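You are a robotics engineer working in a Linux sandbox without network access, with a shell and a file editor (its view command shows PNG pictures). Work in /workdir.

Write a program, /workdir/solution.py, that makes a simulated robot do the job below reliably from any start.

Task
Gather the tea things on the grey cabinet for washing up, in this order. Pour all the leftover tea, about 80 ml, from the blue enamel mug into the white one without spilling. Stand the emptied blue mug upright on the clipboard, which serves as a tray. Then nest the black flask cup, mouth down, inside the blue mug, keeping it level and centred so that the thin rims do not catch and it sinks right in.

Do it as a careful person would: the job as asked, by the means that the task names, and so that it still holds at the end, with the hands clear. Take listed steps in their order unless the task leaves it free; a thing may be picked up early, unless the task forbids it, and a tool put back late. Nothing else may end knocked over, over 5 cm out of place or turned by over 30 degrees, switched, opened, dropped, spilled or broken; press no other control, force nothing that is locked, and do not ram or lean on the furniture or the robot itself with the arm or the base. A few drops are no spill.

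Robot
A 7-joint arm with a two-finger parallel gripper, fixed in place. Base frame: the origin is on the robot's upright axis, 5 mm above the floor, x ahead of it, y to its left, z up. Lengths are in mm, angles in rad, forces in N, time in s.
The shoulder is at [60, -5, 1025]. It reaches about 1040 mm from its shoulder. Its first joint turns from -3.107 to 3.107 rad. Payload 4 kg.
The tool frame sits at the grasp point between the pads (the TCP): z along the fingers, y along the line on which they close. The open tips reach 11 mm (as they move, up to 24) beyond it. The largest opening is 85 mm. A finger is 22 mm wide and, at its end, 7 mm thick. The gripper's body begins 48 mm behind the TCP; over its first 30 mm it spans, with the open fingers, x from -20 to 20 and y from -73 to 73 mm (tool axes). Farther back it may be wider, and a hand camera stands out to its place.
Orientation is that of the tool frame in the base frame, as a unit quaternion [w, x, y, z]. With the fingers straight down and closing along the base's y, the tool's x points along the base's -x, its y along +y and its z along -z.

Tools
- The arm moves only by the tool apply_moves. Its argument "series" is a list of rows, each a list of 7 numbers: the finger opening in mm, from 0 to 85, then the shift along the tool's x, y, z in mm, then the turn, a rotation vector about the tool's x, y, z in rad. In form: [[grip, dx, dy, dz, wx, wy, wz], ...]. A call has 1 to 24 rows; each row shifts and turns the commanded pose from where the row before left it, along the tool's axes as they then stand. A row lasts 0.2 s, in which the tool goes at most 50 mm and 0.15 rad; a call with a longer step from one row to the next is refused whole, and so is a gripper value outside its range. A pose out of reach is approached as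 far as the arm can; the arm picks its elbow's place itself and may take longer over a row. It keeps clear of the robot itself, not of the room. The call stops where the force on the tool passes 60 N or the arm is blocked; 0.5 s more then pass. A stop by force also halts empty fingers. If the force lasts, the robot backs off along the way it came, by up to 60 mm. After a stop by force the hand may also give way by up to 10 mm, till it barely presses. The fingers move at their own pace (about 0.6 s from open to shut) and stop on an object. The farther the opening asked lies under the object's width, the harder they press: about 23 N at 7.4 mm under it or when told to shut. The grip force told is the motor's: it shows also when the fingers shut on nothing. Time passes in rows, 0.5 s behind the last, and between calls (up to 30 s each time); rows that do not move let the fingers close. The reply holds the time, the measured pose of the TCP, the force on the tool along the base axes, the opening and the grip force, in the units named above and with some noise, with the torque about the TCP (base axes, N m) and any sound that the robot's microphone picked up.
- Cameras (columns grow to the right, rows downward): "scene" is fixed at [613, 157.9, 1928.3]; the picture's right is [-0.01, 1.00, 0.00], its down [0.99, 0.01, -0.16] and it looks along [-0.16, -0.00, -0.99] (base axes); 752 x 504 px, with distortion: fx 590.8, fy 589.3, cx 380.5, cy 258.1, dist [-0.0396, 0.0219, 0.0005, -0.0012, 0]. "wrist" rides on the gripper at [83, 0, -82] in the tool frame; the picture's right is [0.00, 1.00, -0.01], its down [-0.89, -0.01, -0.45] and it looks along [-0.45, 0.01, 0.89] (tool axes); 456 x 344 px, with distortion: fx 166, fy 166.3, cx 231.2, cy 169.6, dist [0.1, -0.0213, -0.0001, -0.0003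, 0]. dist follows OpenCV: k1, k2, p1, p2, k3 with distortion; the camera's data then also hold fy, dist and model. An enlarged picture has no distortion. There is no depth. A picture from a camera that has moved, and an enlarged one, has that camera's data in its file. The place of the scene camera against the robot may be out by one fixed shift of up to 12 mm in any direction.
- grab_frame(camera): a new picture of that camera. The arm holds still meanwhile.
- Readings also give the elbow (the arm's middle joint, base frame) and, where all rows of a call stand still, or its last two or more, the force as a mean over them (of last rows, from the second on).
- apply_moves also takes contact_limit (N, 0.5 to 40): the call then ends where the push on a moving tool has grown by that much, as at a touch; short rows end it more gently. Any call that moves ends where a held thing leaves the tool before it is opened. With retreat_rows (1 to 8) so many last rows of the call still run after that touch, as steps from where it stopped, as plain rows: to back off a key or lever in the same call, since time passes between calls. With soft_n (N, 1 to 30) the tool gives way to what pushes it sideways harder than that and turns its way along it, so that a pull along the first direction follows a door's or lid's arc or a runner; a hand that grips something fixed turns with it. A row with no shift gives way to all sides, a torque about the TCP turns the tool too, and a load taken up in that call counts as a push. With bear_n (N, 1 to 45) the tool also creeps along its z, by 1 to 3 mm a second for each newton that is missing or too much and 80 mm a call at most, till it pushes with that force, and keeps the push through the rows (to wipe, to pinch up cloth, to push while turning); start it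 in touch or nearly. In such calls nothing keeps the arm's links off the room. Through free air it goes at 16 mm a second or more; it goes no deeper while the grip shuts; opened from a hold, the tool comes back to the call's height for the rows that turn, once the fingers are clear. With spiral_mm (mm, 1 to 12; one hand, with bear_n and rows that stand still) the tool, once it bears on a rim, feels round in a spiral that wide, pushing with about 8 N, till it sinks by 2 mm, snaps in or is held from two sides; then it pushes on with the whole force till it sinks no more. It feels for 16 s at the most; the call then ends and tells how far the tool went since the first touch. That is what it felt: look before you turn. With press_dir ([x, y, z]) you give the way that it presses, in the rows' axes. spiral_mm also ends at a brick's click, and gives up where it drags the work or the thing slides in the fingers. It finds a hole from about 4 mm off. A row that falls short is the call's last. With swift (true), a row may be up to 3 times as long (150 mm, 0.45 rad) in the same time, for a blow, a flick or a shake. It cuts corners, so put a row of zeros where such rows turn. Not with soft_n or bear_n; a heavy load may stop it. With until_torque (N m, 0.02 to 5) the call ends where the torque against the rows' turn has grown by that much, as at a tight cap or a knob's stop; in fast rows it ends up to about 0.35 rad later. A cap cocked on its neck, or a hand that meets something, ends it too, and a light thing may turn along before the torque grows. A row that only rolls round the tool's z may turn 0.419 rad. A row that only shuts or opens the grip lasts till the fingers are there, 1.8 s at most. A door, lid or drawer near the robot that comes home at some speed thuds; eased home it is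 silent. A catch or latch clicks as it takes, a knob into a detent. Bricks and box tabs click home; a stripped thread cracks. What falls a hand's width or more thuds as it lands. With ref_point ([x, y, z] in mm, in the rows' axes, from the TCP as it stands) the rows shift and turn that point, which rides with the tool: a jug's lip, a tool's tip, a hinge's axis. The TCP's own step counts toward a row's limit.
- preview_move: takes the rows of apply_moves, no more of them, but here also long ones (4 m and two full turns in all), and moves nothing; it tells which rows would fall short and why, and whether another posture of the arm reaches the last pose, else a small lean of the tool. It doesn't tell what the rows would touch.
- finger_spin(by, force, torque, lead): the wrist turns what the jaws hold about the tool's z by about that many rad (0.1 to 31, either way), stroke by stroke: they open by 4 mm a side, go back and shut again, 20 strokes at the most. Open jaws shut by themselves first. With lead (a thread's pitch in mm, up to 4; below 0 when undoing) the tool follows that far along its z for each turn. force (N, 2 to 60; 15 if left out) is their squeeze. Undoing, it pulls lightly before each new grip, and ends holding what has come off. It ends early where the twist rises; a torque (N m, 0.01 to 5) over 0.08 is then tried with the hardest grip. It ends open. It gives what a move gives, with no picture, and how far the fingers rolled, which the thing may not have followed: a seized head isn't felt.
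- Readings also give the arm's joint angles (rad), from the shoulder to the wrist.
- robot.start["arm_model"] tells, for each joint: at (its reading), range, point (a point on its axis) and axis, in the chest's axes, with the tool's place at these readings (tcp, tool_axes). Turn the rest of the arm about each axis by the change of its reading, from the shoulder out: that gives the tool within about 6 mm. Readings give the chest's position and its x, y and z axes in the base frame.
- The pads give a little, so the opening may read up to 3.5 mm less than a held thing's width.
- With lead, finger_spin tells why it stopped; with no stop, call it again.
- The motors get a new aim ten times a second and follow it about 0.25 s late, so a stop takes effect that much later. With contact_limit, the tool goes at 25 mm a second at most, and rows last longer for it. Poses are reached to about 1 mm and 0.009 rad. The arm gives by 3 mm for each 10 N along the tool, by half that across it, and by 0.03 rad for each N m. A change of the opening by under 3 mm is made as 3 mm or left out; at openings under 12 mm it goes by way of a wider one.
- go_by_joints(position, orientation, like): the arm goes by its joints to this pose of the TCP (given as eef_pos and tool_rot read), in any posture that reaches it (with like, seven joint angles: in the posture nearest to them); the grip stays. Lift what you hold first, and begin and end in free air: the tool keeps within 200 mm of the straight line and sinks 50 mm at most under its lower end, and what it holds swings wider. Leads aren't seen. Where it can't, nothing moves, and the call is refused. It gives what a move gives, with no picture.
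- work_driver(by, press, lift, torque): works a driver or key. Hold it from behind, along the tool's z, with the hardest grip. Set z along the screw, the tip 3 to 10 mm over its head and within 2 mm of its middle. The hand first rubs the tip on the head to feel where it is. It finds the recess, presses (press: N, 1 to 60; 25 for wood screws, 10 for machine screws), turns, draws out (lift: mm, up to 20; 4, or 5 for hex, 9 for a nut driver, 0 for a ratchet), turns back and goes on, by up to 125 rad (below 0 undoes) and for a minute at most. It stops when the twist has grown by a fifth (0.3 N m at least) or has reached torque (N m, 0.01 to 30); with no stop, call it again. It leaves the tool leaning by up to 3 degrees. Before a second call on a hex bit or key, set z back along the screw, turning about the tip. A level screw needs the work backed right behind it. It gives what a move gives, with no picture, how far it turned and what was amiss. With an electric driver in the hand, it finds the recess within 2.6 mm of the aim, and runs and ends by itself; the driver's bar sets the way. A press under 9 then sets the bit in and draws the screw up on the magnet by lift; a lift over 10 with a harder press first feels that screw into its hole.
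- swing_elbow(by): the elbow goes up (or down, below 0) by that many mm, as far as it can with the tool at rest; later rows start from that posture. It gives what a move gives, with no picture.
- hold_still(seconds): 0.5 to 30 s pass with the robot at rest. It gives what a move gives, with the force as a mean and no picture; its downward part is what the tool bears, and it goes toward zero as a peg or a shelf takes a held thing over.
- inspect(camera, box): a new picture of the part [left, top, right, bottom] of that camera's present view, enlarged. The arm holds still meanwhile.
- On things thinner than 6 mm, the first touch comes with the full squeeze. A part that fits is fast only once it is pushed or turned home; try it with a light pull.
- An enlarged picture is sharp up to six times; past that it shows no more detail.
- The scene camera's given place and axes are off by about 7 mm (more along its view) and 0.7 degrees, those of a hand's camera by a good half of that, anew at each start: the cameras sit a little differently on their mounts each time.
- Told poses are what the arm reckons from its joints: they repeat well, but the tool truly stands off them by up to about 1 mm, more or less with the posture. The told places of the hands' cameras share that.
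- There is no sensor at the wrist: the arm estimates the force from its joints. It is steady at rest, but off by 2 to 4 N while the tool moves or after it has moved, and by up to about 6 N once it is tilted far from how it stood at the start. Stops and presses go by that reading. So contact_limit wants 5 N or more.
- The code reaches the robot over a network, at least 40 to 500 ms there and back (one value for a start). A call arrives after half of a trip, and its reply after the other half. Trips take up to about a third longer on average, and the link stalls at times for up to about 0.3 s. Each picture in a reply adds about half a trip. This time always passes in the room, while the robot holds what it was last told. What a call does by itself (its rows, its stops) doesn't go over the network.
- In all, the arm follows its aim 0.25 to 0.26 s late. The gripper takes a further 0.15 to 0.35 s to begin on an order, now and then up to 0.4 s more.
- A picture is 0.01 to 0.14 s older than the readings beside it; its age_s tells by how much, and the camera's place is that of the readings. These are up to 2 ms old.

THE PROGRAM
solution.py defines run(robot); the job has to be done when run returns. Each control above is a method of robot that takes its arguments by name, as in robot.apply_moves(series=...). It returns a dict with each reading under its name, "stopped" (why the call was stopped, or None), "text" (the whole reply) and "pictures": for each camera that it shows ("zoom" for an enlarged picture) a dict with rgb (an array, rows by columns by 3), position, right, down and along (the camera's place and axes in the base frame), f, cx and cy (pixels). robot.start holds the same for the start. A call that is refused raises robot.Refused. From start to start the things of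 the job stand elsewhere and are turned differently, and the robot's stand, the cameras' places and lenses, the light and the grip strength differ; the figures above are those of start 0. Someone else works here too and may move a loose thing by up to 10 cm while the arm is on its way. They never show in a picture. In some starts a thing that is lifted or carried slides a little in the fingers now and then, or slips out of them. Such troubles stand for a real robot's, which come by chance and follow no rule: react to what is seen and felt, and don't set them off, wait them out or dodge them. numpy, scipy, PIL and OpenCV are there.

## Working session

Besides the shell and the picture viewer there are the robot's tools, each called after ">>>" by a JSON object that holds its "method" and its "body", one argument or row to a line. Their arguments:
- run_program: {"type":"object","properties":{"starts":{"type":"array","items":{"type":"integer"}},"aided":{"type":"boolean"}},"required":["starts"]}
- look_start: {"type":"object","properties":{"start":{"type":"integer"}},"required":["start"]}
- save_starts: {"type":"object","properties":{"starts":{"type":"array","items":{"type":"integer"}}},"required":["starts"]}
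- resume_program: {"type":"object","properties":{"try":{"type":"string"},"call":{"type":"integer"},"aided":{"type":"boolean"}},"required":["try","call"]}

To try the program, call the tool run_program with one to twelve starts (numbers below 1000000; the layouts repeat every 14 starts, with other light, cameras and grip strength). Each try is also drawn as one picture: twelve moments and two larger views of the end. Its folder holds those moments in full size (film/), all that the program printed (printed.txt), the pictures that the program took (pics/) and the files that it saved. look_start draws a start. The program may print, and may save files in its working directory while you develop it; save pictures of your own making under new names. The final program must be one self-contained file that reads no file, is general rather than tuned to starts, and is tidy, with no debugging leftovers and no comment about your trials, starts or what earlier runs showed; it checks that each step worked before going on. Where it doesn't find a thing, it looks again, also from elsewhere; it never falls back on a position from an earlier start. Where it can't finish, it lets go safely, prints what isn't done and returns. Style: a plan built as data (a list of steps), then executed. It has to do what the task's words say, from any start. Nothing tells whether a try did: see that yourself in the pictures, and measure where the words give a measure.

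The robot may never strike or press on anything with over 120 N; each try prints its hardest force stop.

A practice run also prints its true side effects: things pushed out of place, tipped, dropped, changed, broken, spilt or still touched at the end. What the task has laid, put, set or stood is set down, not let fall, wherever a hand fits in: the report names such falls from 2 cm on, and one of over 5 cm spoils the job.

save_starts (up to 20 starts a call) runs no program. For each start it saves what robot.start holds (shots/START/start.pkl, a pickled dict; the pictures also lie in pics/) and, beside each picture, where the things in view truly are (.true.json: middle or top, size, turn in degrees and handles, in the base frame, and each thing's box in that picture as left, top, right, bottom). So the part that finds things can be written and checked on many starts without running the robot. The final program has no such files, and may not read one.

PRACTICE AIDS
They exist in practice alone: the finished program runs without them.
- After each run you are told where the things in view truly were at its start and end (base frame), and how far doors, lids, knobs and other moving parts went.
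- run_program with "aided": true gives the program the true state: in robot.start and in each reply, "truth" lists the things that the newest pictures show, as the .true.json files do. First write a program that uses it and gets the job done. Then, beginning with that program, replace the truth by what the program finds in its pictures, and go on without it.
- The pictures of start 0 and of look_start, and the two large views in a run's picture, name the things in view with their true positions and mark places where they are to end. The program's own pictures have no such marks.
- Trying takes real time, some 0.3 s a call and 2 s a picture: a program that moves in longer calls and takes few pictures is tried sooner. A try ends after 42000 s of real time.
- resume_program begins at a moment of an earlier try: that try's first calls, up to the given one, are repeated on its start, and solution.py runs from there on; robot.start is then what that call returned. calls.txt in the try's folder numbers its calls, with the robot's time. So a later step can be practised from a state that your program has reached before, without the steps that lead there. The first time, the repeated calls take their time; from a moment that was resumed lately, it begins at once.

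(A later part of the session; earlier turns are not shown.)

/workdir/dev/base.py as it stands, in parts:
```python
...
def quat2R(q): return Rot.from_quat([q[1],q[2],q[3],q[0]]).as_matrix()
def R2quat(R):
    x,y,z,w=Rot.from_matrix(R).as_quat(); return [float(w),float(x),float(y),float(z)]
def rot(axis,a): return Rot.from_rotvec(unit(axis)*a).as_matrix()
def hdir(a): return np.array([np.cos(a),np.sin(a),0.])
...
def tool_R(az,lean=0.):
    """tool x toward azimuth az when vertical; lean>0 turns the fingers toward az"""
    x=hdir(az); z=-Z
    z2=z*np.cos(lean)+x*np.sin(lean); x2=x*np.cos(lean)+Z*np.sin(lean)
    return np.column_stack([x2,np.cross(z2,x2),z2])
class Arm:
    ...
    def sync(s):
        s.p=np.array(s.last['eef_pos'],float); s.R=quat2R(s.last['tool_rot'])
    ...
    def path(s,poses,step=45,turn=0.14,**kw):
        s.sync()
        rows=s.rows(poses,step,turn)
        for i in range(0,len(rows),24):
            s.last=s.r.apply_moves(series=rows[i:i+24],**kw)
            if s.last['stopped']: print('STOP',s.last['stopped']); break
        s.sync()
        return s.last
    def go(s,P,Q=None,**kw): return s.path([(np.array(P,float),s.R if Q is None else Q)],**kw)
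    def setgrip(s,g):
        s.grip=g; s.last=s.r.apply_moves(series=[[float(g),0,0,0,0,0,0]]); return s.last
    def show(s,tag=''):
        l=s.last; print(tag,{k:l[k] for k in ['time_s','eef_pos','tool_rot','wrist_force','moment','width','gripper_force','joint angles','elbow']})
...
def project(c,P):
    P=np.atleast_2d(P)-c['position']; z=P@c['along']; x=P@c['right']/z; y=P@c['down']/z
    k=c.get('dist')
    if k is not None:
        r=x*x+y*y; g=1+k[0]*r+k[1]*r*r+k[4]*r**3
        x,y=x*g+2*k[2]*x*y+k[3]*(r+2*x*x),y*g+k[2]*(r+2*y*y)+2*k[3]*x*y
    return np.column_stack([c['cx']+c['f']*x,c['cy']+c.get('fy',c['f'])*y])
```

>>> {"method": "run_program", "body": {
  "starts": [0],
  "aided": true
}}

```text
start 0: the program ran to its end; ended at 31 s after 26 calls; force stops 0; side effects: none; picture: runs/002_start0/film.png
truly, at the start (base frame, mm): enamel mug middle [502.0, 57.0, 935.0], turned 122.0 degrees; enamel mug middle [683.0, 9.0, 935.0], turned 147.0 degrees; clipboard middle [462.0, 396.0, 905.0], turned -25.0 degrees; flask cup middle [635.0, 223.0, 928.0], turned -171.0 degrees
truly, at the end (base frame, mm): enamel mug middle [502.0, 57.0, 935.0], turned 122.0 degrees; enamel mug middle [683.0, 9.0, 935.0], turned 147.0 degrees; clipboard middle [462.0, 396.0, 905.0], turned -25.0 degrees; flask cup middle [635.0, 223.0, 928.0], turned -171.0 degrees; vacuum flask middle [846.0, 63.0, 1022.0], turned 165.0 degrees
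-0.654, -1.604, 1.868, -1.047, 0.792, -2.482]
elbow: [84.0, 260.0, 1355.0]
joints allow a turn about the tool's z of: [0.698, -6.283]
chest position: [-0.1, 0.1, 1024.7]
chest axes: [[1.0, 0.0, 0.0], [0.0, 1.0, 0.0], [0.0, 0.0, 1.0]]
cside [162, 117, 296, 218] ['stopped', 'text', '3.45 times; it has an f, cx and cy of its own', 'truth', 'pictures'] ['zoom'] {'position': array([ 437.3,  187.9, 1038.2]), 'right': array([-0.1815,  0.9833,  0.0097]), 'down': array([0.4652, 0.0772, 0.8819]), 'along': array([ 0.8665,  0.1645, -0.4714]), 'f': 573.5, 'cx': 235.1, 'cy': 180.4, 'age_s': 0.028, 'rgb': (347, 456, 3)}
3.45 times; it has an f, cx and cy of its own
time_s: 29.1
eef_pos: [490.3, -31.1, 1092.1]
tool_rot: [0.365, -0.492, 0.75, 0.249]
wrist_force: [-0.8, 1.7, 2.9]
moment: [-0.22, -0.08, -0.09]
width: 85.2
gripper_force: 0.2
joint angles: [-3.063, -0.623, -1.876, 1.662, -1.194, 2.037, -0.756]
elbow: [309.1, 33.0, 1363.0]
out of reach, approached as far as the arm can: row 1 (row 1: joint 1, 6 at its end (1 is at the shoulder); short by 33.0 mm and 0.052 rad)
joints allow a turn about the tool's z of: [2.269, -3.665]
chest position: [-0.1, 0.1, 1024.7]
chest axes: [[1.0, 0.0, 0.0], [0.0, 1.0, 0.0], [0.0, 0.0, 1.0]]
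low [170, 39, 299, 136] ['stopped', 'text', '3.60 times; it has an f, cx and cy of its own', 'truth', 'pictures'] ['zoom'] {'position': array([ 444.2, -137.3, 1077.5]), 'right': array([-0.9233,  0.3832,  0.0234]), 'down': array([0.0931, 0.1645, 0.982 ]), 'along': array([ 0.3724,  0.9088, -0.1876]), 'f': 597.1, 'cx': 216.4, 'cy': 455.9, 'age_s': 0.036, 'rgb': (347, 456, 3)}
3.60 times; it has an f, cx and cy of its own
low2 [64, 66, 162, 140] ['stopped', 'text', '4.86 times; it has an f, cx and cy of its own', 'truth', 'pictures'] ['zoom'] {'position': array([ 444.2, -137.3, 1077.5]), 'right': array([-0.9233,  0.3832,  0.0234]), 'down': array([0.0931, 0.1645, 0.982 ]), 'along': array([ 0.3724,  0.9088, -0.1876]), 'f': 807.1, 'cx': 767.1, 'cy': 480.4, 'age_s': 0.039, 'rgb': (347, 456, 3)}
4.86 times; it has an f, cx and cy of its own
low3 [179, 115, 250, 169] ['stopped', 'text', '6.47 times; it has an f, cx and cy of its own', 'truth', 'pictures'] ['zoom'] {'position': array([ 444.2, -137.3, 1077.5]), 'right': array([-0.9233,  0.3832,  0.0234]), 'down': array([0.0932, 0.1645, 0.982 ]), 'along': array([ 0.3724,  0.9089, -0.1876]), 'f': 1073.6, 'cx': 334.4, 'cy': 349.6, 'age_s': 0.038, 'rgb': (347, 456, 3)}
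6.47 times; it has an f, cx and cy of its own
```

```bash
cd /workdir/runs/002_start0 && ls -R . | head -60; cat calls.txt; head -c 7000 printed.txt; python3 -c "
import pickle,numpy as np
from PIL import Image
o=pickle.load(open('out.pkl','rb'))
W=Image.new('RGB',(1504,1008))
for i in range(4): W.paste(Image.fromarray(o[f's{i}']['rgb']),(i%2*752,i//2*504))
W.save('/workdir/tmp/a.png')
ks=[k for k in o if k[0]!='s']
W=Image.new('RGB',(456*4,347*3))
for i,k in enumerate(ks): W.paste(Image.fromarray(o[k]['rgb']),(i%4*456,i//4*347))
W.save('/workdir/tmp/b.png')
"
```

```text
.:
calls.txt
film
film.png
out.pkl
pics
printed.txt
solution.py

./film:
00_0s.png
01_0s.png
02_6s.png
03_6s.png
04_12s.png
05_12s.png
06_22s.png
07_22s.png
08_28s.png
09_28s.png
10_31s.png
11_31s.png

./pics:
000_scene.json
000_scene.png
000_wrist.json
000_wrist.png
001_zoom.json
001_zoom.png
002_zoom.json
002_zoom.png
003_zoom.json
003_zoom.png
004_zoom.json
004_zoom.png
006_wrist.json
006_wrist.png
007_zoom.json
007_zoom.png
010_wrist.json
010_wrist.png
011_zoom.json
011_zoom.png
015_wrist.json
015_wrist.png
016_zoom.json
016_zoom.png
021_wrist.json
021_wrist.png
022_zoom.json
022_zoom.png
027_wrist.json
027_wrist.png
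028_zoom.json
028_zoom.png
029_zoom.json
029_zoom.png
030_zoom.json
030_zoom.png
1 0.2 s inspect
2 0.8 s inspect
3 1.3 s inspect
4 1.9 s inspect
5 3.9 s apply_moves
6 4.3 s grab_frame
7 4.8 s inspect
8 6.1 s apply_moves
9 6.5 s grab_frame
10 7.1 s inspect
11 10.0 s apply_moves
12 11.6 s apply_moves
13 12.0 s grab_frame
14 12.6 s inspect
15 14.4 s apply_moves
16 16.6 s apply_moves
17 22.1 s apply_moves
18 22.5 s grab_frame
19 23.0 s inspect
20 24.7 s apply_moves
21 27.9 s apply_moves
22 29.1 s apply_moves
23 29.5 s grab_frame
24 30.1 s inspect
25 30.6 s inspect
26 31.1 s inspect
[{'name': 'enamel mug', 'centre': [502.0, 57.0, 935.0], 'size': [118.0, 86.0, 80.0], 'yaw': 122.0, 'tilt': 0, 'foot_top_z': [895.0, 975.0], 'handles': [[472.0, 106.0, 946.0]]}, {'name': 'enamel mug', 'centre': [683.0, 9.0, 935.0], 'size': [118.0, 86.0, 80.0], 'yaw': 147.0, 'tilt': 0, 'foot_top_z': [895.0, 975.0], 'handles': [[635.0, 40.0, 946.0]]}, {'name': 'clipboard', 'centre': [462.0, 396.0, 905.0], 'size': [246.0, 345.0, 19.0], 'yaw': -25.0, 'tilt': 0, 'foot_top_z': [895.0, 915.0]}, {'name': 'flask cup', 'centre': [635.0, 223.0, 928.0], 'size': [74.0, 72.0, 66.0], 'yaw': -171.0, 'tilt': 0, 'foot_top_z': [895.0, 962.0]}]
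s0 [251, 238, 391, 332] ['stopped', 'text', '5.33 times; it has an f, cx and cy of its own', 'truth', 'pictures'] ['zoom'] {'position': array([ 613. ,  157.9, 1928.3]), 'right': array([-0.0078,  1.    ,  0.    ]), 'down': array([ 0.9873,  0.0077, -0.1584]), 'along': array([-0.1584, -0.0012, -0.9874]), 'f': 3150.4, 'cx': 693.8, 'cy': 107.7, 'age_s': 0.046, 'rgb': (503, 752, 3)}
5.33 times; it has an f, cx and cy of its own
s1 [219, 347, 359, 441] ['stopped', 'text', '5.29 times; it has an f, cx and cy of its own', 'truth', 'pictures'] ['zoom'] {'position': array([ 613. ,  157.9, 1928.3]), 'right': array([-0.0078,  1.    ,  0.    ]), 'down': array([ 0.9873,  0.0077, -0.1584]), 'along': array([-0.1584, -0.0012, -0.9874]), 'f': 3128.2, 'cx': 862.2, 'cy': -472.5, 'age_s': 0.096, 'rgb': (503, 752, 3)}
5.29 times; it has an f, cx and cy of its own
s2 [450, 222, 583, 311] ['stopped', 'text', '5.61 times; it has an f, cx and cy of its own', 'truth', 'pictures'] ['zoom'] {'position': array([ 613. ,  157.9, 1928.3]), 'right': array([-0.0078,  1.    ,  0.    ]), 'down': array([ 0.9873,  0.0077, -0.1584]), 'along': array([-0.1584, -0.0012, -0.9874]), 'f': 3313.7, 'cx': -390.4, 'cy': 204.4, 'age_s': 0.105, 'rgb': (503, 752, 3)}
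5.61 times; it has an f, cx and cy of its own
s3 [349, 319, 489, 413] ['stopped', 'text', '5.31 times; it has an f, cx and cy of its own', 'truth', 'pictures'] ['zoom'] {'position': array([ 613. ,  157.9, 1928.3]), 'right': array([-0.0078,  1.    ,  0.    ]), 'down': array([ 0.9873,  0.0077, -0.1584]), 'along': array([-0.1584, -0.0012, -0.9874]), 'f': 3136.5, 'cx': 170.2, 'cy': -324.2, 'age_s': 0.104, 'rgb': (503, 752, 3)}
5.31 times; it has an f, cx and cy of its own
time_s: 3.9
eef_pos: [512.3, 19.6, 1102.2]
tool_rot: [-0.19, -0.001, 0.982, 0.001]
wrist_force: [-0.7, 0.8, 0.1]
moment: [-0.07, 0.0, 0.0]
width: 85.2
gripper_force: 0.1
joint angles: [0.159, 0.654, 0.312, 0.833, -0.161, 2.058, -3.06]
elbow: [315.0, 35.2, 1358.0]
out of reach, approached as far as the arm can: row 5 (row 5: joint 6, 7 at its end (1 is at the shoulder); short by 6.0 mm and 0.017 rad)
joints allow a turn about the tool's z of: [0.0, -6.283]
chest position: [-0.1, 0.1, 1024.7]
chest axes: [[1.0, 0.0, 0.0], [0.0, 1.0, 0.0], [0.0, 0.0, 1.0]] [] [ 547.51212072   43.43123046 1084.38002827]
btop [180, 133, 306, 228] ['stopped', 'text', '3.67 times; it has an f, cx and cy of its own', 'truth', 'pictures'] ['zoom'] {'position': array([ 465.9,   19.2, 1209.6]), 'right': array([0.0055, 0.9999, 0.0138]), 'down': array([ 0.9957, -0.0068,  0.0919]), 'along': array([ 0.092 ,  0.0133, -0.9957]), 'f': 609.5, 'cx': 186.2, 'cy': 134.2, 'age_s': 0.052, 'rgb': (347, 456, 3)}
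3.67 times; it has an f, cx and cy of its own
time_s: 6.1
eef_pos: [515.4, 23.1, 1100.4]
tool_rot: [-0.187, 0.0, 0.982, 0.0]
wrist_force: [-1.7, 0.6, 0.6]
moment: [-0.07, -0.17, 0.04]
width: 85.2
gripper_force: 0.0
joint angles: [0.164, 0.66, 0.312, 0.827, -0.162, 2.053, -3.068]
elbow: [317.0, 36.8, 1355.8]
out of reach, approached as far as the arm can: row 1 (row 1: joint 6, 7 at its end (1 is at the shoulder); short by 38.0 mm and 0.017 rad)
joints allow a turn about the tool's z of: [0.0, -6.283]
chest position: [-0.1, 0.1, 1024.7]
chest axes: [[1.0, 0.0, 0.0], [0.0, 1.0, 0.0], [0.0, 0.0, 1.0]] [] [ 672.03341249  223.         1077.38002827]
ctop [301, 216, 393, 286] ['stopped', 'text', '5.16 times; it has an f, cx and cy of its own', 'truth', 'pictures'] ['zoom'] {'position': array([ 468.6,   23.3, 1207.9]), 'right': array([0.0056, 0.9999, 0.0142]), 'down': array([ 0.9957, -0.0068,  0.0924]), 'along': array([ 0.0924,  0.0136, -0.9957]), 'f': 857.1, 'cx': -333.2, 'cy': -223.4, 'age_s': 0.037, 'rgb': (347, 456, 3)}
5.16 times; it has an f, cx and cy of its own
time_s: 11.6
eef_pos: [436.9, -1.4, 1025.4]
tool_rot: [0.287, -0.265, 0.916, 0.088]
wrist_force: [0.0, -0.6, 1.7]
moment: [0.07, 0.2, 0.09]
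width: 85.2
gripper_force: 0.1
joint angles: [0.124, -0.065, 0.51, 2.183, -0.693, 0.771, -1.738]
elbow: [37.0, -9.2, 1445.2]
joints allow a turn about the tool's z of: [1.222, -6.283]
chest position: [-0.1, 0.1, 1024.7]
chest axes: [[1.0, 0.0, 0.0], [0.0, 1.0, 0.0], [0.0, 0.0, 1.0]]
bside [160, 117, 294, 218] ['stopped', 'text', '3.46 times; it has an f, cx and cy of its own', 'truth', 'pictures'] ['zoom'] {'position': array([ 340. ,  -62.9, 1046.4]), 'right': array([-0.5435,  0.8392,  0.0199]), 'down': array([0.4071, 0.2428, 0.8805]), 'along': array([ 0.7342,  0.4867, -0.4735]), 'f': 573.8, 'cx': 241.8, 'cy': 180.4, 'age_s': 0.05, 'rgb': (347, 456, 3)}
3.46 times; it has an f, cx and cy of its own
time_s: 22.1
eef_pos: [550.5, 206.7, 1018.4]
tool_rot: [0.3, -0.082, 0.95, 0.024]
wrist_force: [-0.4, -0.7, 0.8]
moment: [0.12, 0.09, 0.13]
width: 85.2
gripper_force: 0.1
joint angles: [-1.709, -0.654, -1.604, 1.868, -1.047, 0.792, -2.482]
elbow: [84.0, 260.0, 1355.0]
joints allow a turn about the tool's z of: [0.698, -6.283]
chest position: [-0.1, 0.1, 1024.7]
chest axes: [[1.0, 0.0, 0.0], [0.0, 1.0, 0.0], [0.0, 0.0, 1.0]]
cside [162, 117, 296, 218] ['stopped', 'text', '3.45 times; it has an f, cx and cy of its own', 'truth', 'pictures'] ['zoom'] {'position': array([ 437.3,  187.9, 1038.2]), 'right': array([-0.1815,  0.9833,  0.0097]), 'down': array([0.4652, 0.0772, 0.8819]), 'along': array([ 0.8665,  0.1645, -0.4714]), 'f': 573.5, 'cx': 235.1, 'cy': 180.4, 'age_s': 0.028, 'rgb': (347, 456, 3)}
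3.45 times; it has an f, cx and cy of its own
time_s: 29.1
eef_pos: [490.3, -31.1, 1092.1]
tool_rot: [0.365, -0.492, 0.75, 0.249]
wrist_force: [-0.8, 1.7, 2.9]
moment: [-0.22, -0.08, -0.09]
width: 85.2
gripper_force: 0.2
joint angles: [-3.063, -0.623, -1.876, 1.662, -1.194, 2.037, -0.756]
elbow: [309.1, 33.0, 1363.0]
out of reach, approached as far as the arm can: row 1 (row 1: joint 1, 6 at its end (1 is at the shoulder); short by 33.0 mm and 0.052 rad)
joints allow a turn about the tool's z of: [2.269, -3.665]
chest position: [-0.1, 0.1, 1024.7]
chest axes: [[1.0, 0.0, 0.0], [0.0, 1.0, 0.0], [0.0, 0.0, 1.0]]
low [170, 39, 299, 136] ['stopped', 'text', '3.60 times; it has an f, cx and cy of its own', 'truth', 'pictures'] ['zoom'] {'position': array([ 444.2, -137.3, 1077.5]), 'right': array([-0.9233,  0.3832,  0.0234]), 'down': array([0.0931, 0.1645, 0.982 ]), 'along': array([ 0.3724,  0.9088, -0.1876]), 'f': 597.1, 'cx': 216.4,
```

View /workdir/tmp/a.png

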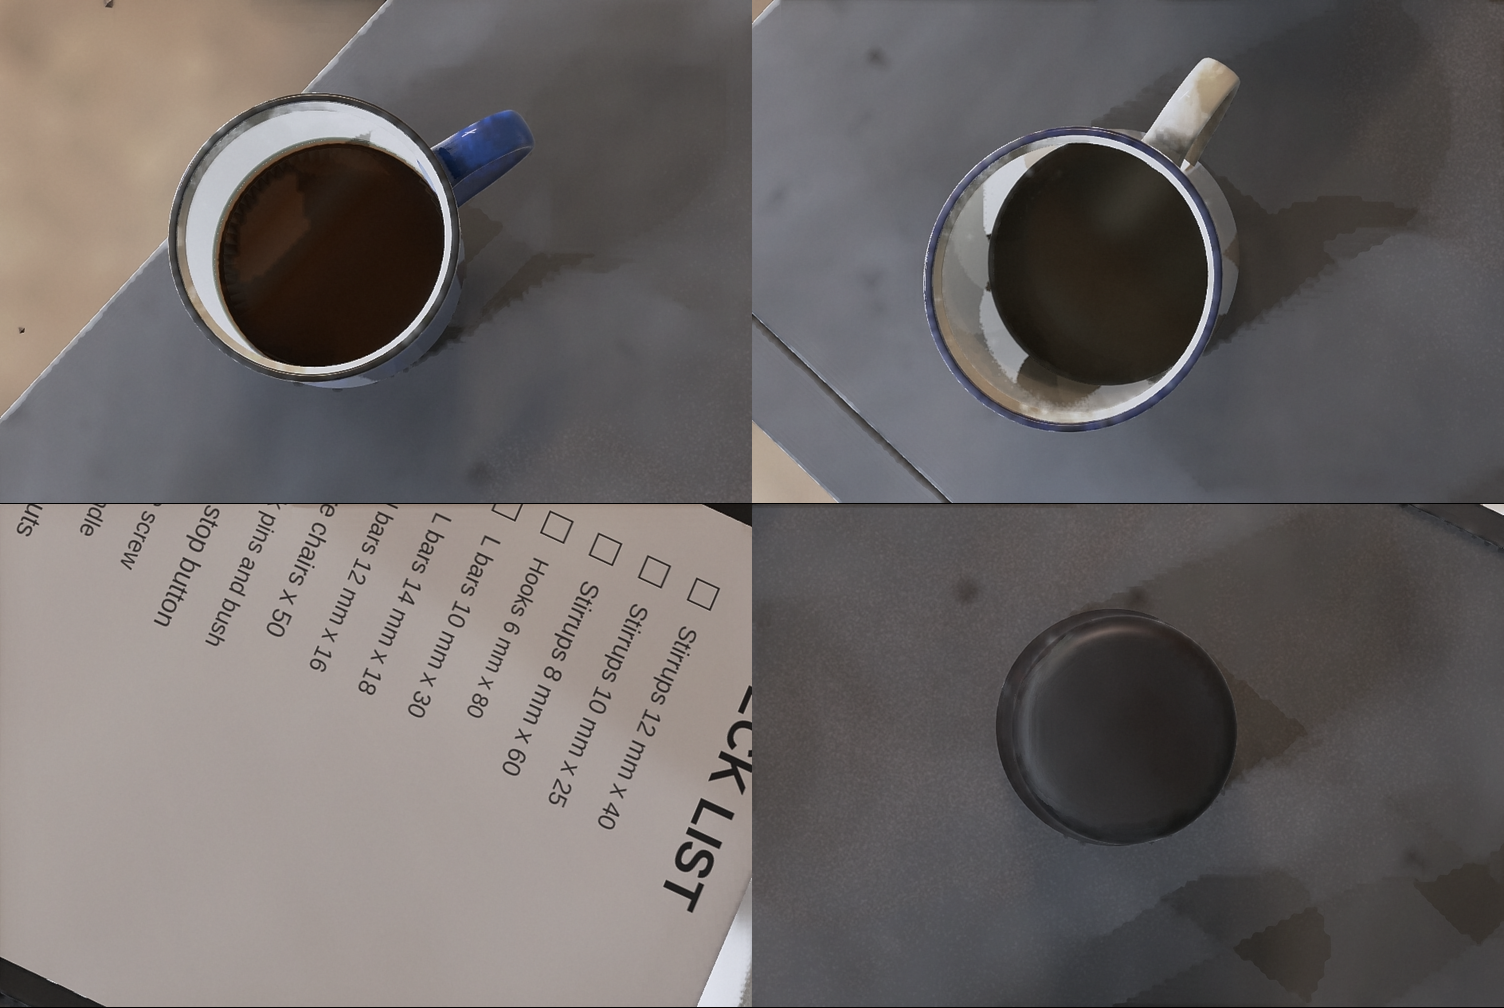

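View /workdir/tmp/b.png

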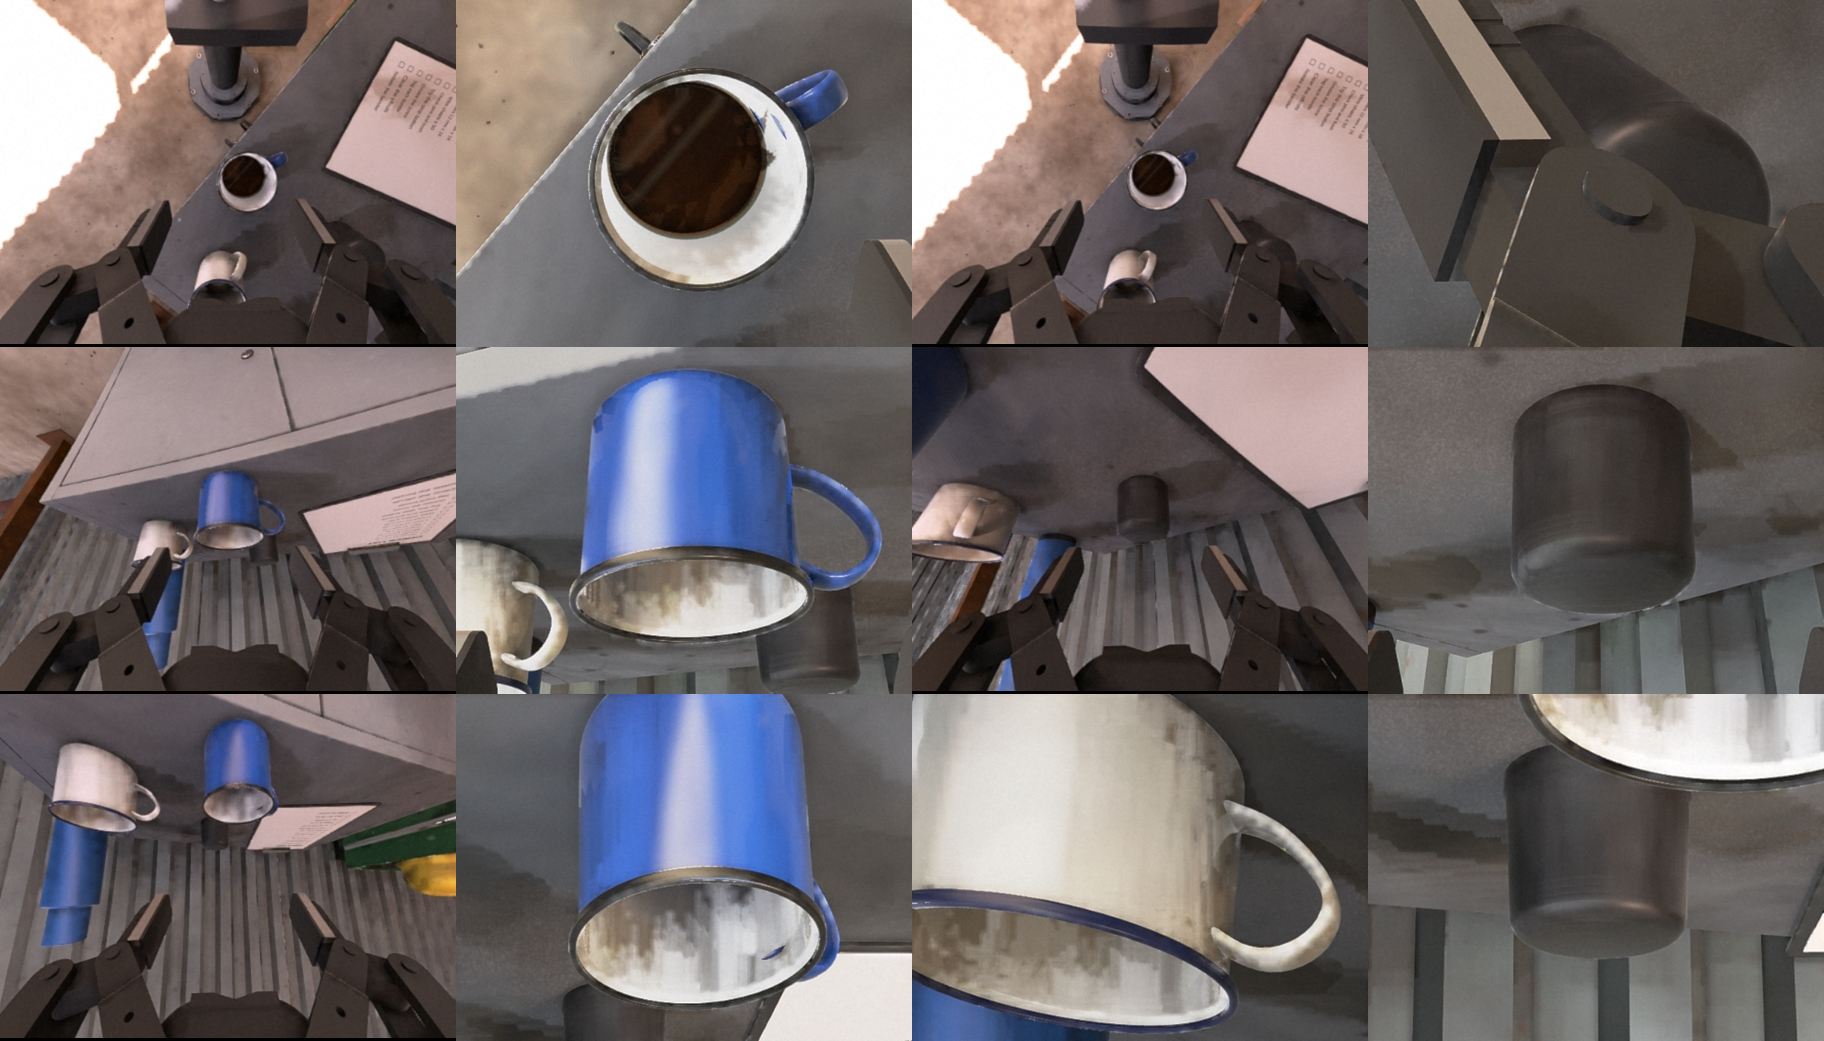

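View /workdir/runs/002_start0/film.png

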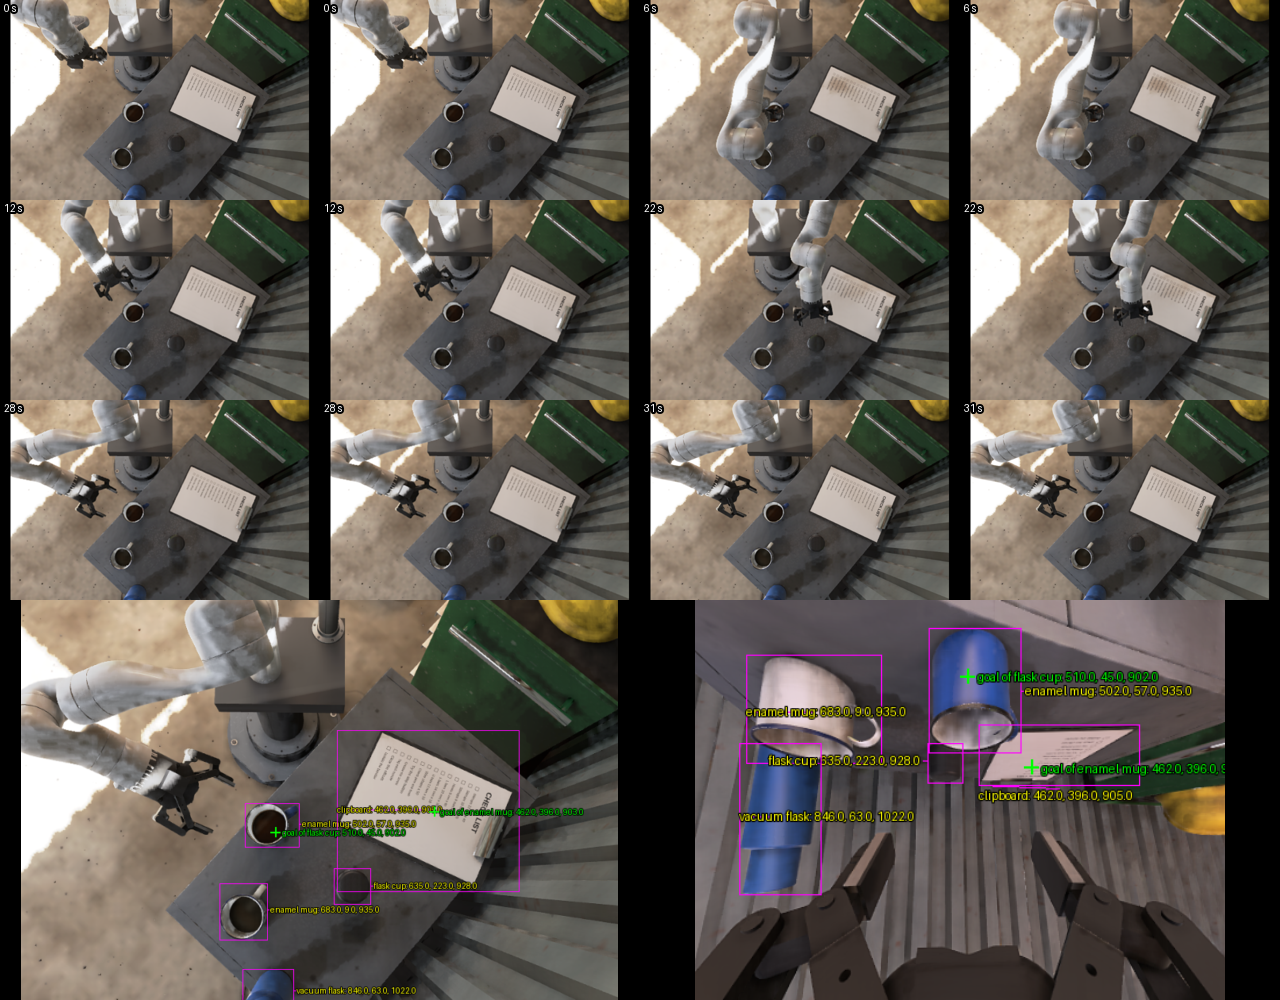

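```bash
cd /workdir && cat > tmp/prof.py <<'EOF'
import sys; sys.path.insert(0,'/workdir/dev')
from base import *
from PIL import Image
o=pickle.load(open('runs/002_start0/out.pkl','rb'))
def plane(c,O,u,name,S=7,ur=(-50,85),zr=(-5,90)):
    us=np.arange(ur[0],ur[1],1/S); zs=np.arange(zr[1],zr[0],-1/S)
    U,V=np.meshgrid(us,zs); P=O+U[...,None]*u+V[...,None]*Z
    px=project(c,P.reshape(-1,3)).reshape(*U.shape,2).astype(np.float32)
    im=cv2.remap(c['rgb'],px[...,0],px[...,1],cv2.INTER_CUBIC)
    im=(255*(im/255.)**0.7).astype(np.uint8)
    for x in range(ur[0],ur[1],10):
        cv2.line(im,(int((x-ur[0])*S),0),(int((x-ur[0])*S),im.shape[0]),(0,255,0),1); cv2.putText(im,str(x),(int((x-ur[0])*S),12),0,.45,(255,0,0))
    for z in range(0,zr[1],10):
        cv2.line(im,(0,int((zr[1]-z)*S)),(im.shape[1],int((zr[1]-z)*S)),(0,255,0),1); cv2.putText(im,str(z),(0,int((zr[1]-z)*S)),0,.45,(255,0,0))
    return im
B=np.array([510.3,43.7,895.3]); C=np.array([635,223,895.3])
a=plane(o['bside'],B,hdir(np.radians(122)),'b')
b=plane(o['cside'],C,hdir(np.radians(100)),'c',ur=(-50,50))
Image.fromarray(np.hstack([a,b])).save('tmp/a.png')
EOF
python3 tmp/prof.py
```

```text
(no output)
```

View /workdir/tmp/a.png

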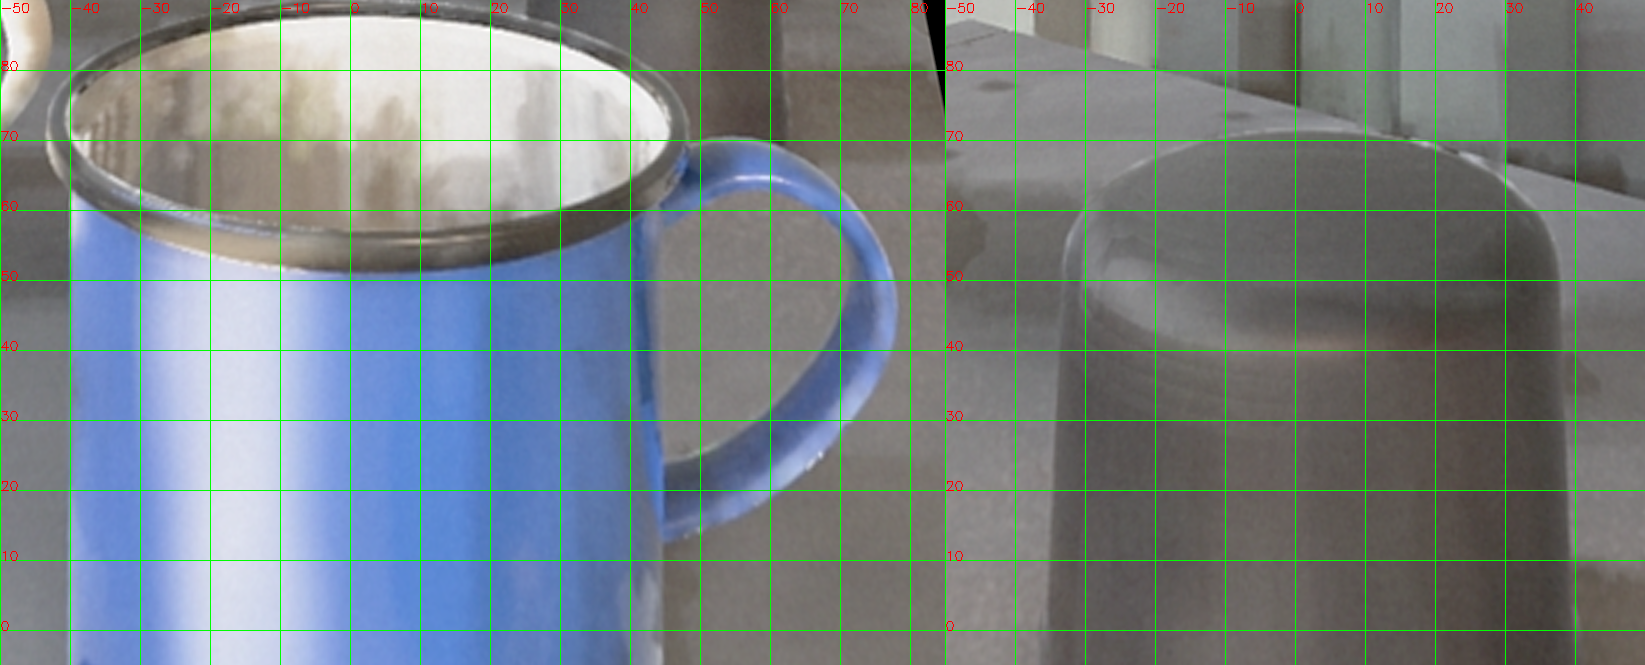

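```bash
cd /workdir && cat >> dev/base.py <<'EOF'
def Rz(a): return rot([0,0,1],a) if a else np.eye(3)
def Ry(a): return rot([0,1,0],a) if a else np.eye(3)
def wrap(a): return (a+np.pi)%(2*np.pi)-np.pi
S0=np.array([60,0,1025.]); L1,L2,L3=420.8,314.3,309.5
def ik(p,R):
    W=p-L3*R[:,2]-S0; r=np.hypot(W[0],W[1]); d=np.linalg.norm(W)
    q1=np.arctan2(W[1],W[0]); q4=np.arccos(np.clip((d*d-L1*L1-L2*L2)/(2*L1*L2),-1,1))
    q2=np.arctan2(r,W[2])-np.arctan2(L2*np.sin(q4),L1+L2*np.cos(q4))
    M=(Rz(q1)@Ry(q2+q4)).T@R@Rz(np.pi)
    q6=np.arccos(M[2,2]); q5=-np.arctan2(M[1,2],M[0,2]); q7=-np.arctan2(M[2,1],-M[2,0])
    return np.array([q1,q2,0,q4,q5,q6,q7])
def jump(a,p,R):
    q=ik(p,R); print('ik',q.round(2))
    a.last=a.r.go_by_joints(position=[float(v) for v in p],orientation=R2quat(R),like=[float(v) for v in q]); a.sync(); a.show('jump')
def wristcam(a):
    s=a.r.start; c=dict(s['pictures']['wrist']); R0=quat2R(s['tool_rot']); D=a.R@R0.T
    c['position']=a.p+D@(c['position']-s['eef_pos'])
    for k in ('right','down','along'): c[k]=D@c[k]
    return c
OUT={}
def zoom(a,cam,P,rad,name):
    c=wristcam(a) if cam=='wrist' else a.r.start['pictures']['scene']
    u=project(c,P)[0]; d=(P-c['position'])@c['along']; h=c['f']*rad/d
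    H,W=c['rgb'].shape[:2]
    box=[int(max(0,u[0]-h*W/H)),int(max(0,u[1]-h)),int(min(W,u[0]+h*W/H)),int(min(H,u[1]+h))]
    r=a.r.inspect(camera=cam,box=box); z=r['pictures']['zoom']; OUT[name]=dict(z,p=a.p,R=a.R,truth=r.get('truth'))
    return r
def truth(a,tag):
    r=a.r.grab_frame(camera='wrist'); OUT[tag]=dict(r['pictures']['wrist'],p=a.p,R=a.R)
    for t in r.get('truth',[]):
        if t['name'] in('enamel mug','flask cup'): print('   ',tag,{k:v for k,v in t.items() if k!='size'})
EOF
cat > dev/e2.py <<'EOF'
def run(robot):
    a=Arm(robot); things=robot.start['truth']
    def axis(t):
        p=np.array(t['centre'])-15*hdir(np.radians(t['yaw'])); p[2]=t['foot_top_z'][1]; return p
    B=axis(things[0]); Wm=axis(things[1]); K=np.array(things[2]['centre']); C=np.array(things[3]['centre'])
    az=np.radians(-90); lean=np.radians(40); side=hdir(np.radians(0))
    R=tool_R(az,lean); G=B+side*41-Z*10+hdir(az)*0
    pre=G-R[:,2]*60
    jump(a,pre+Z*80,R); a.setgrip(35); a.go(pre,R); truth(a,'pre')
    a.go(G,R,step=10); a.show('at'); truth(a,'at')
    a.setgrip(0); a.show('shut'); a.last=robot.hold_still(seconds=1); a.show('still'); truth(a,'shut')
    a.go(G+Z*20,R,step=5); a.show('lift'); a.last=robot.hold_still(seconds=1); a.show('still'); truth(a,'lift')
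    d=hdir(az); lip=B+d*43; ax=np.cross(Z,d)
    def pose(t):
        Q=rot(ax,t) if t else np.eye(3)
        deg=np.degrees(t)
        back=np.interp(deg,[0,30,55,90,120],[58,42,22,15,10]); up=np.interp(deg,[0,30,55,90,120],[20,28,27,16,18])
        L=Wm-d*back+Z*up
        return L+Q@(G-lip),Q@R
    a.go(*pose(0),step=12); a.show('p0')
    last=0
    for t in [30,50,60,70,80,90,100,110]:
        a.path([pose(np.radians(u)) for u in np.linspace(last,t,6)[1:]],turn=0.06 if t<=50 else 0.018); last=t
        a.last=robot.hold_still(seconds=1); a.show(f't{t}'); print(ik(*pose(np.radians(t))).round(2)); truth(a,f't{t}')
        zoom(a,'scene',Wm-d*30,110,f's{t}')
    a.path([pose(np.radians(u)) for u in np.linspace(last,0,20)[1:]]); truth(a,'back'); a.show('back')
    T=G-B+np.array([K[0],K[1],B[2]])
    R2=tool_R(np.radians(-50),lean); T=np.array([K[0],K[1],B[2]])+R2@R.T@(G-B)
    a.go(a.p+Z*90); a.go(T+Z*110,R2,step=25); a.go(T+Z*25,R2); truth(a,'over')
    a.go(T-Z*3,R2,step=3,contact_limit=6); print(a.last['text']); truth(a,'down')
    a.setgrip(35); truth(a,'open'); a.go(a.p-a.R[:,2]*70); truth(a,'off')
    pickle.dump(OUT,open('out.pkl','wb'))
EOF
cat dev/base.py dev/e2.py > solution.py
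cat > tmp/ortho.py <<'EOF'
import sys; sys.path.insert(0,'/workdir/dev')
from base import *
import json
from PIL import Image
def ortho(c,z,xr=(-200,1200),yr=(-700,1000),S=0.3):
    xs=np.arange(xr[0],xr[1],1/S); ys=np.arange(yr[0],yr[1],1/S)
    Y,X=np.meshgrid(ys,xs); P=np.stack([X,Y,X*0+z],-1)
    px=project(c,P.reshape(-1,3)).reshape(*X.shape,2).astype(np.float32)
    im=cv2.remap(c['rgb'],px[...,0],px[...,1],cv2.INTER_LINEAR)
    im=(255*(im/255.)**0.7).astype(np.uint8)
    for x in range(xr[0],xr[1],100):
        for y in range(yr[0],yr[1],100): cv2.circle(im,(int((y-yr[0])*S),int((x-xr[0])*S)),1 if x or y else 4,(255,0,0),-1)
    return im
rows=[]
for i in [7,12]:
    c=pickle.load(open(f'shots/{i}/start.pkl','rb'))['pictures']['scene']
    rows.append(np.hstack([ortho(c,z) for z in (0,895,1300)]))
Image.fromarray(np.vstack(rows)).save('tmp/a.png')
EOF
python3 tmp/ortho.py
```

```text
(no output)
```

View /workdir/tmp/a.png

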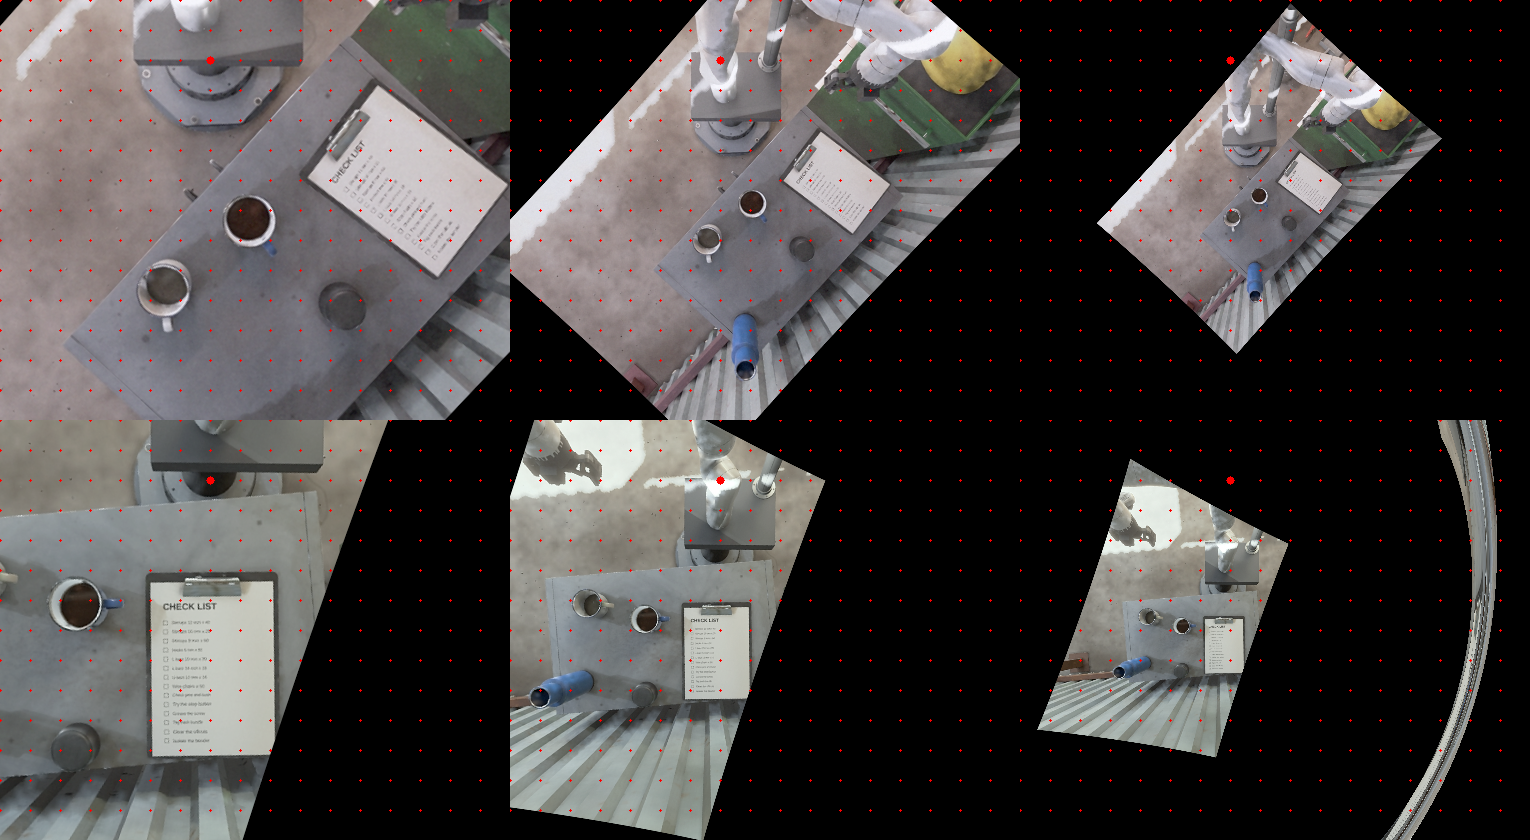

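>>> {"method": "run_program", "body": {
  "starts": [0],
  "aided": true
}}

```text
start 0: the program ran to its end; ended at 99 s after 58 calls; force stops 0; side effects: none; picture: runs/003_start0/film.png
truly, at the start (base frame, mm): enamel mug middle [502.0, 57.0, 935.0], turned 122.0 degrees; enamel mug middle [683.0, 9.0, 935.0], turned 147.0 degrees; clipboard middle [462.0, 396.0, 905.0], turned -25.0 degrees; flask cup middle [635.0, 223.0, 928.0], turned -171.0 degrees
truly, at the end (base frame, mm): enamel mug middle [458.0, 401.0, 940.0], turned 163.0 degrees; enamel mug middle [712.0, 0.0, 935.0], turned 127.0 degrees; clipboard middle [462.0, 396.0, 905.0], turned -25.0 degrees; flask cup middle [635.0, 223.0, 928.0], turned -171.0 degrees
93, 2.004, -1.604], 'elbow': [445.8, -142.0, 1115.0]}
    over {'name': 'enamel mug', 'centre': [454.0, 401.0, 956.0], 'yaw': 160.0, 'tilt': 6, 'foot_top_z': [910.0, 1003.0], 'handles': [[400.0, 420.0, 962.0]]}
    over {'name': 'enamel mug', 'centre': [712.0, 0.0, 935.0], 'yaw': 127.0, 'tilt': 0, 'foot_top_z': [895.0, 975.0], 'handles': [[678.0, 45.0, 946.0]]}
    over {'name': 'flask cup', 'centre': [635.0, 223.0, 928.0], 'yaw': -171.0, 'tilt': 0, 'foot_top_z': [895.0, 962.0]}
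STOP stopped in row 9: the force on the tool changed by as much as was asked; the commanded pose now lies on the row's line, as far along as the tool got
time_s: 94.6
eef_pos: [493.1, 422.4, 973.4]
tool_rot: [0.148, 0.853, -0.395, 0.307]
wrist_force: [-0.5, -0.9, -1.2]
moment: [-0.2, 0.09, 0.17]
width: 10.0
gripper_force: 22.5
joint angles: [1.316, 1.007, 0.714, 0.817, 0.099, 1.574, -1.717]
elbow: [157.1, 344.0, 1246.1]
joints allow a turn about the tool's z of: [1.571, -5.061]
chest position: [-0.1, 0.1, 1024.7]
chest axes: [[1.0, 0.0, 0.0], [0.0, 1.0, 0.0], [0.0, 0.0, 1.0]]
stopped in row 9: the force on the tool changed by as much as was asked; the commanded pose now lies on the row's line, as far along as the tool got
    down {'name': 'enamel mug', 'centre': [455.0, 402.0, 941.0], 'yaw': 161.0, 'tilt': 5, 'foot_top_z': [896.0, 986.0], 'handles': [[400.0, 421.0, 947.0]]}
    down {'name': 'enamel mug', 'centre': [712.0, 0.0, 935.0], 'yaw': 127.0, 'tilt': 0, 'foot_top_z': [895.0, 975.0], 'handles': [[678.0, 45.0, 946.0]]}
    down {'name': 'flask cup', 'centre': [635.0, 223.0, 928.0], 'yaw': -171.0, 'tilt': 0, 'foot_top_z': [895.0, 962.0]}
    open {'name': 'enamel mug', 'centre': [458.0, 401.0, 940.0], 'yaw': 163.0, 'tilt': 0, 'foot_top_z': [900.0, 980.0], 'handles': [[404.0, 418.0, 951.0]]}
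    open {'name': 'enamel mug', 'centre': [712.0, 0.0, 935.0], 'yaw': 127.0, 'tilt': 0, 'foot_top_z': [895.0, 975.0], 'handles': [[678.0, 45.0, 946.0]]}
    open {'name': 'flask cup', 'centre': [635.0, 223.0, 928.0], 'yaw': -171.0, 'tilt': 0, 'foot_top_z': [895.0, 962.0]}
    off {'name': 'enamel mug', 'centre': [458.0, 401.0, 940.0], 'yaw': 163.0, 'tilt': 0, 'foot_top_z': [900.0, 980.0], 'handles': [[404.0, 418.0, 951.0]]}
    off {'name': 'enamel mug', 'centre': [712.0, 0.0, 935.0], 'yaw': 127.0, 'tilt': 0, 'foot_top_z': [895.0, 975.0], 'handles': [[678.0, 45.0, 946.0]]}
    off {'name': 'flask cup', 'centre': [635.0, 223.0, 928.0], 'yaw': -171.0, 'tilt': 0, 'foot_top_z': [895.0, 962.0]}
```

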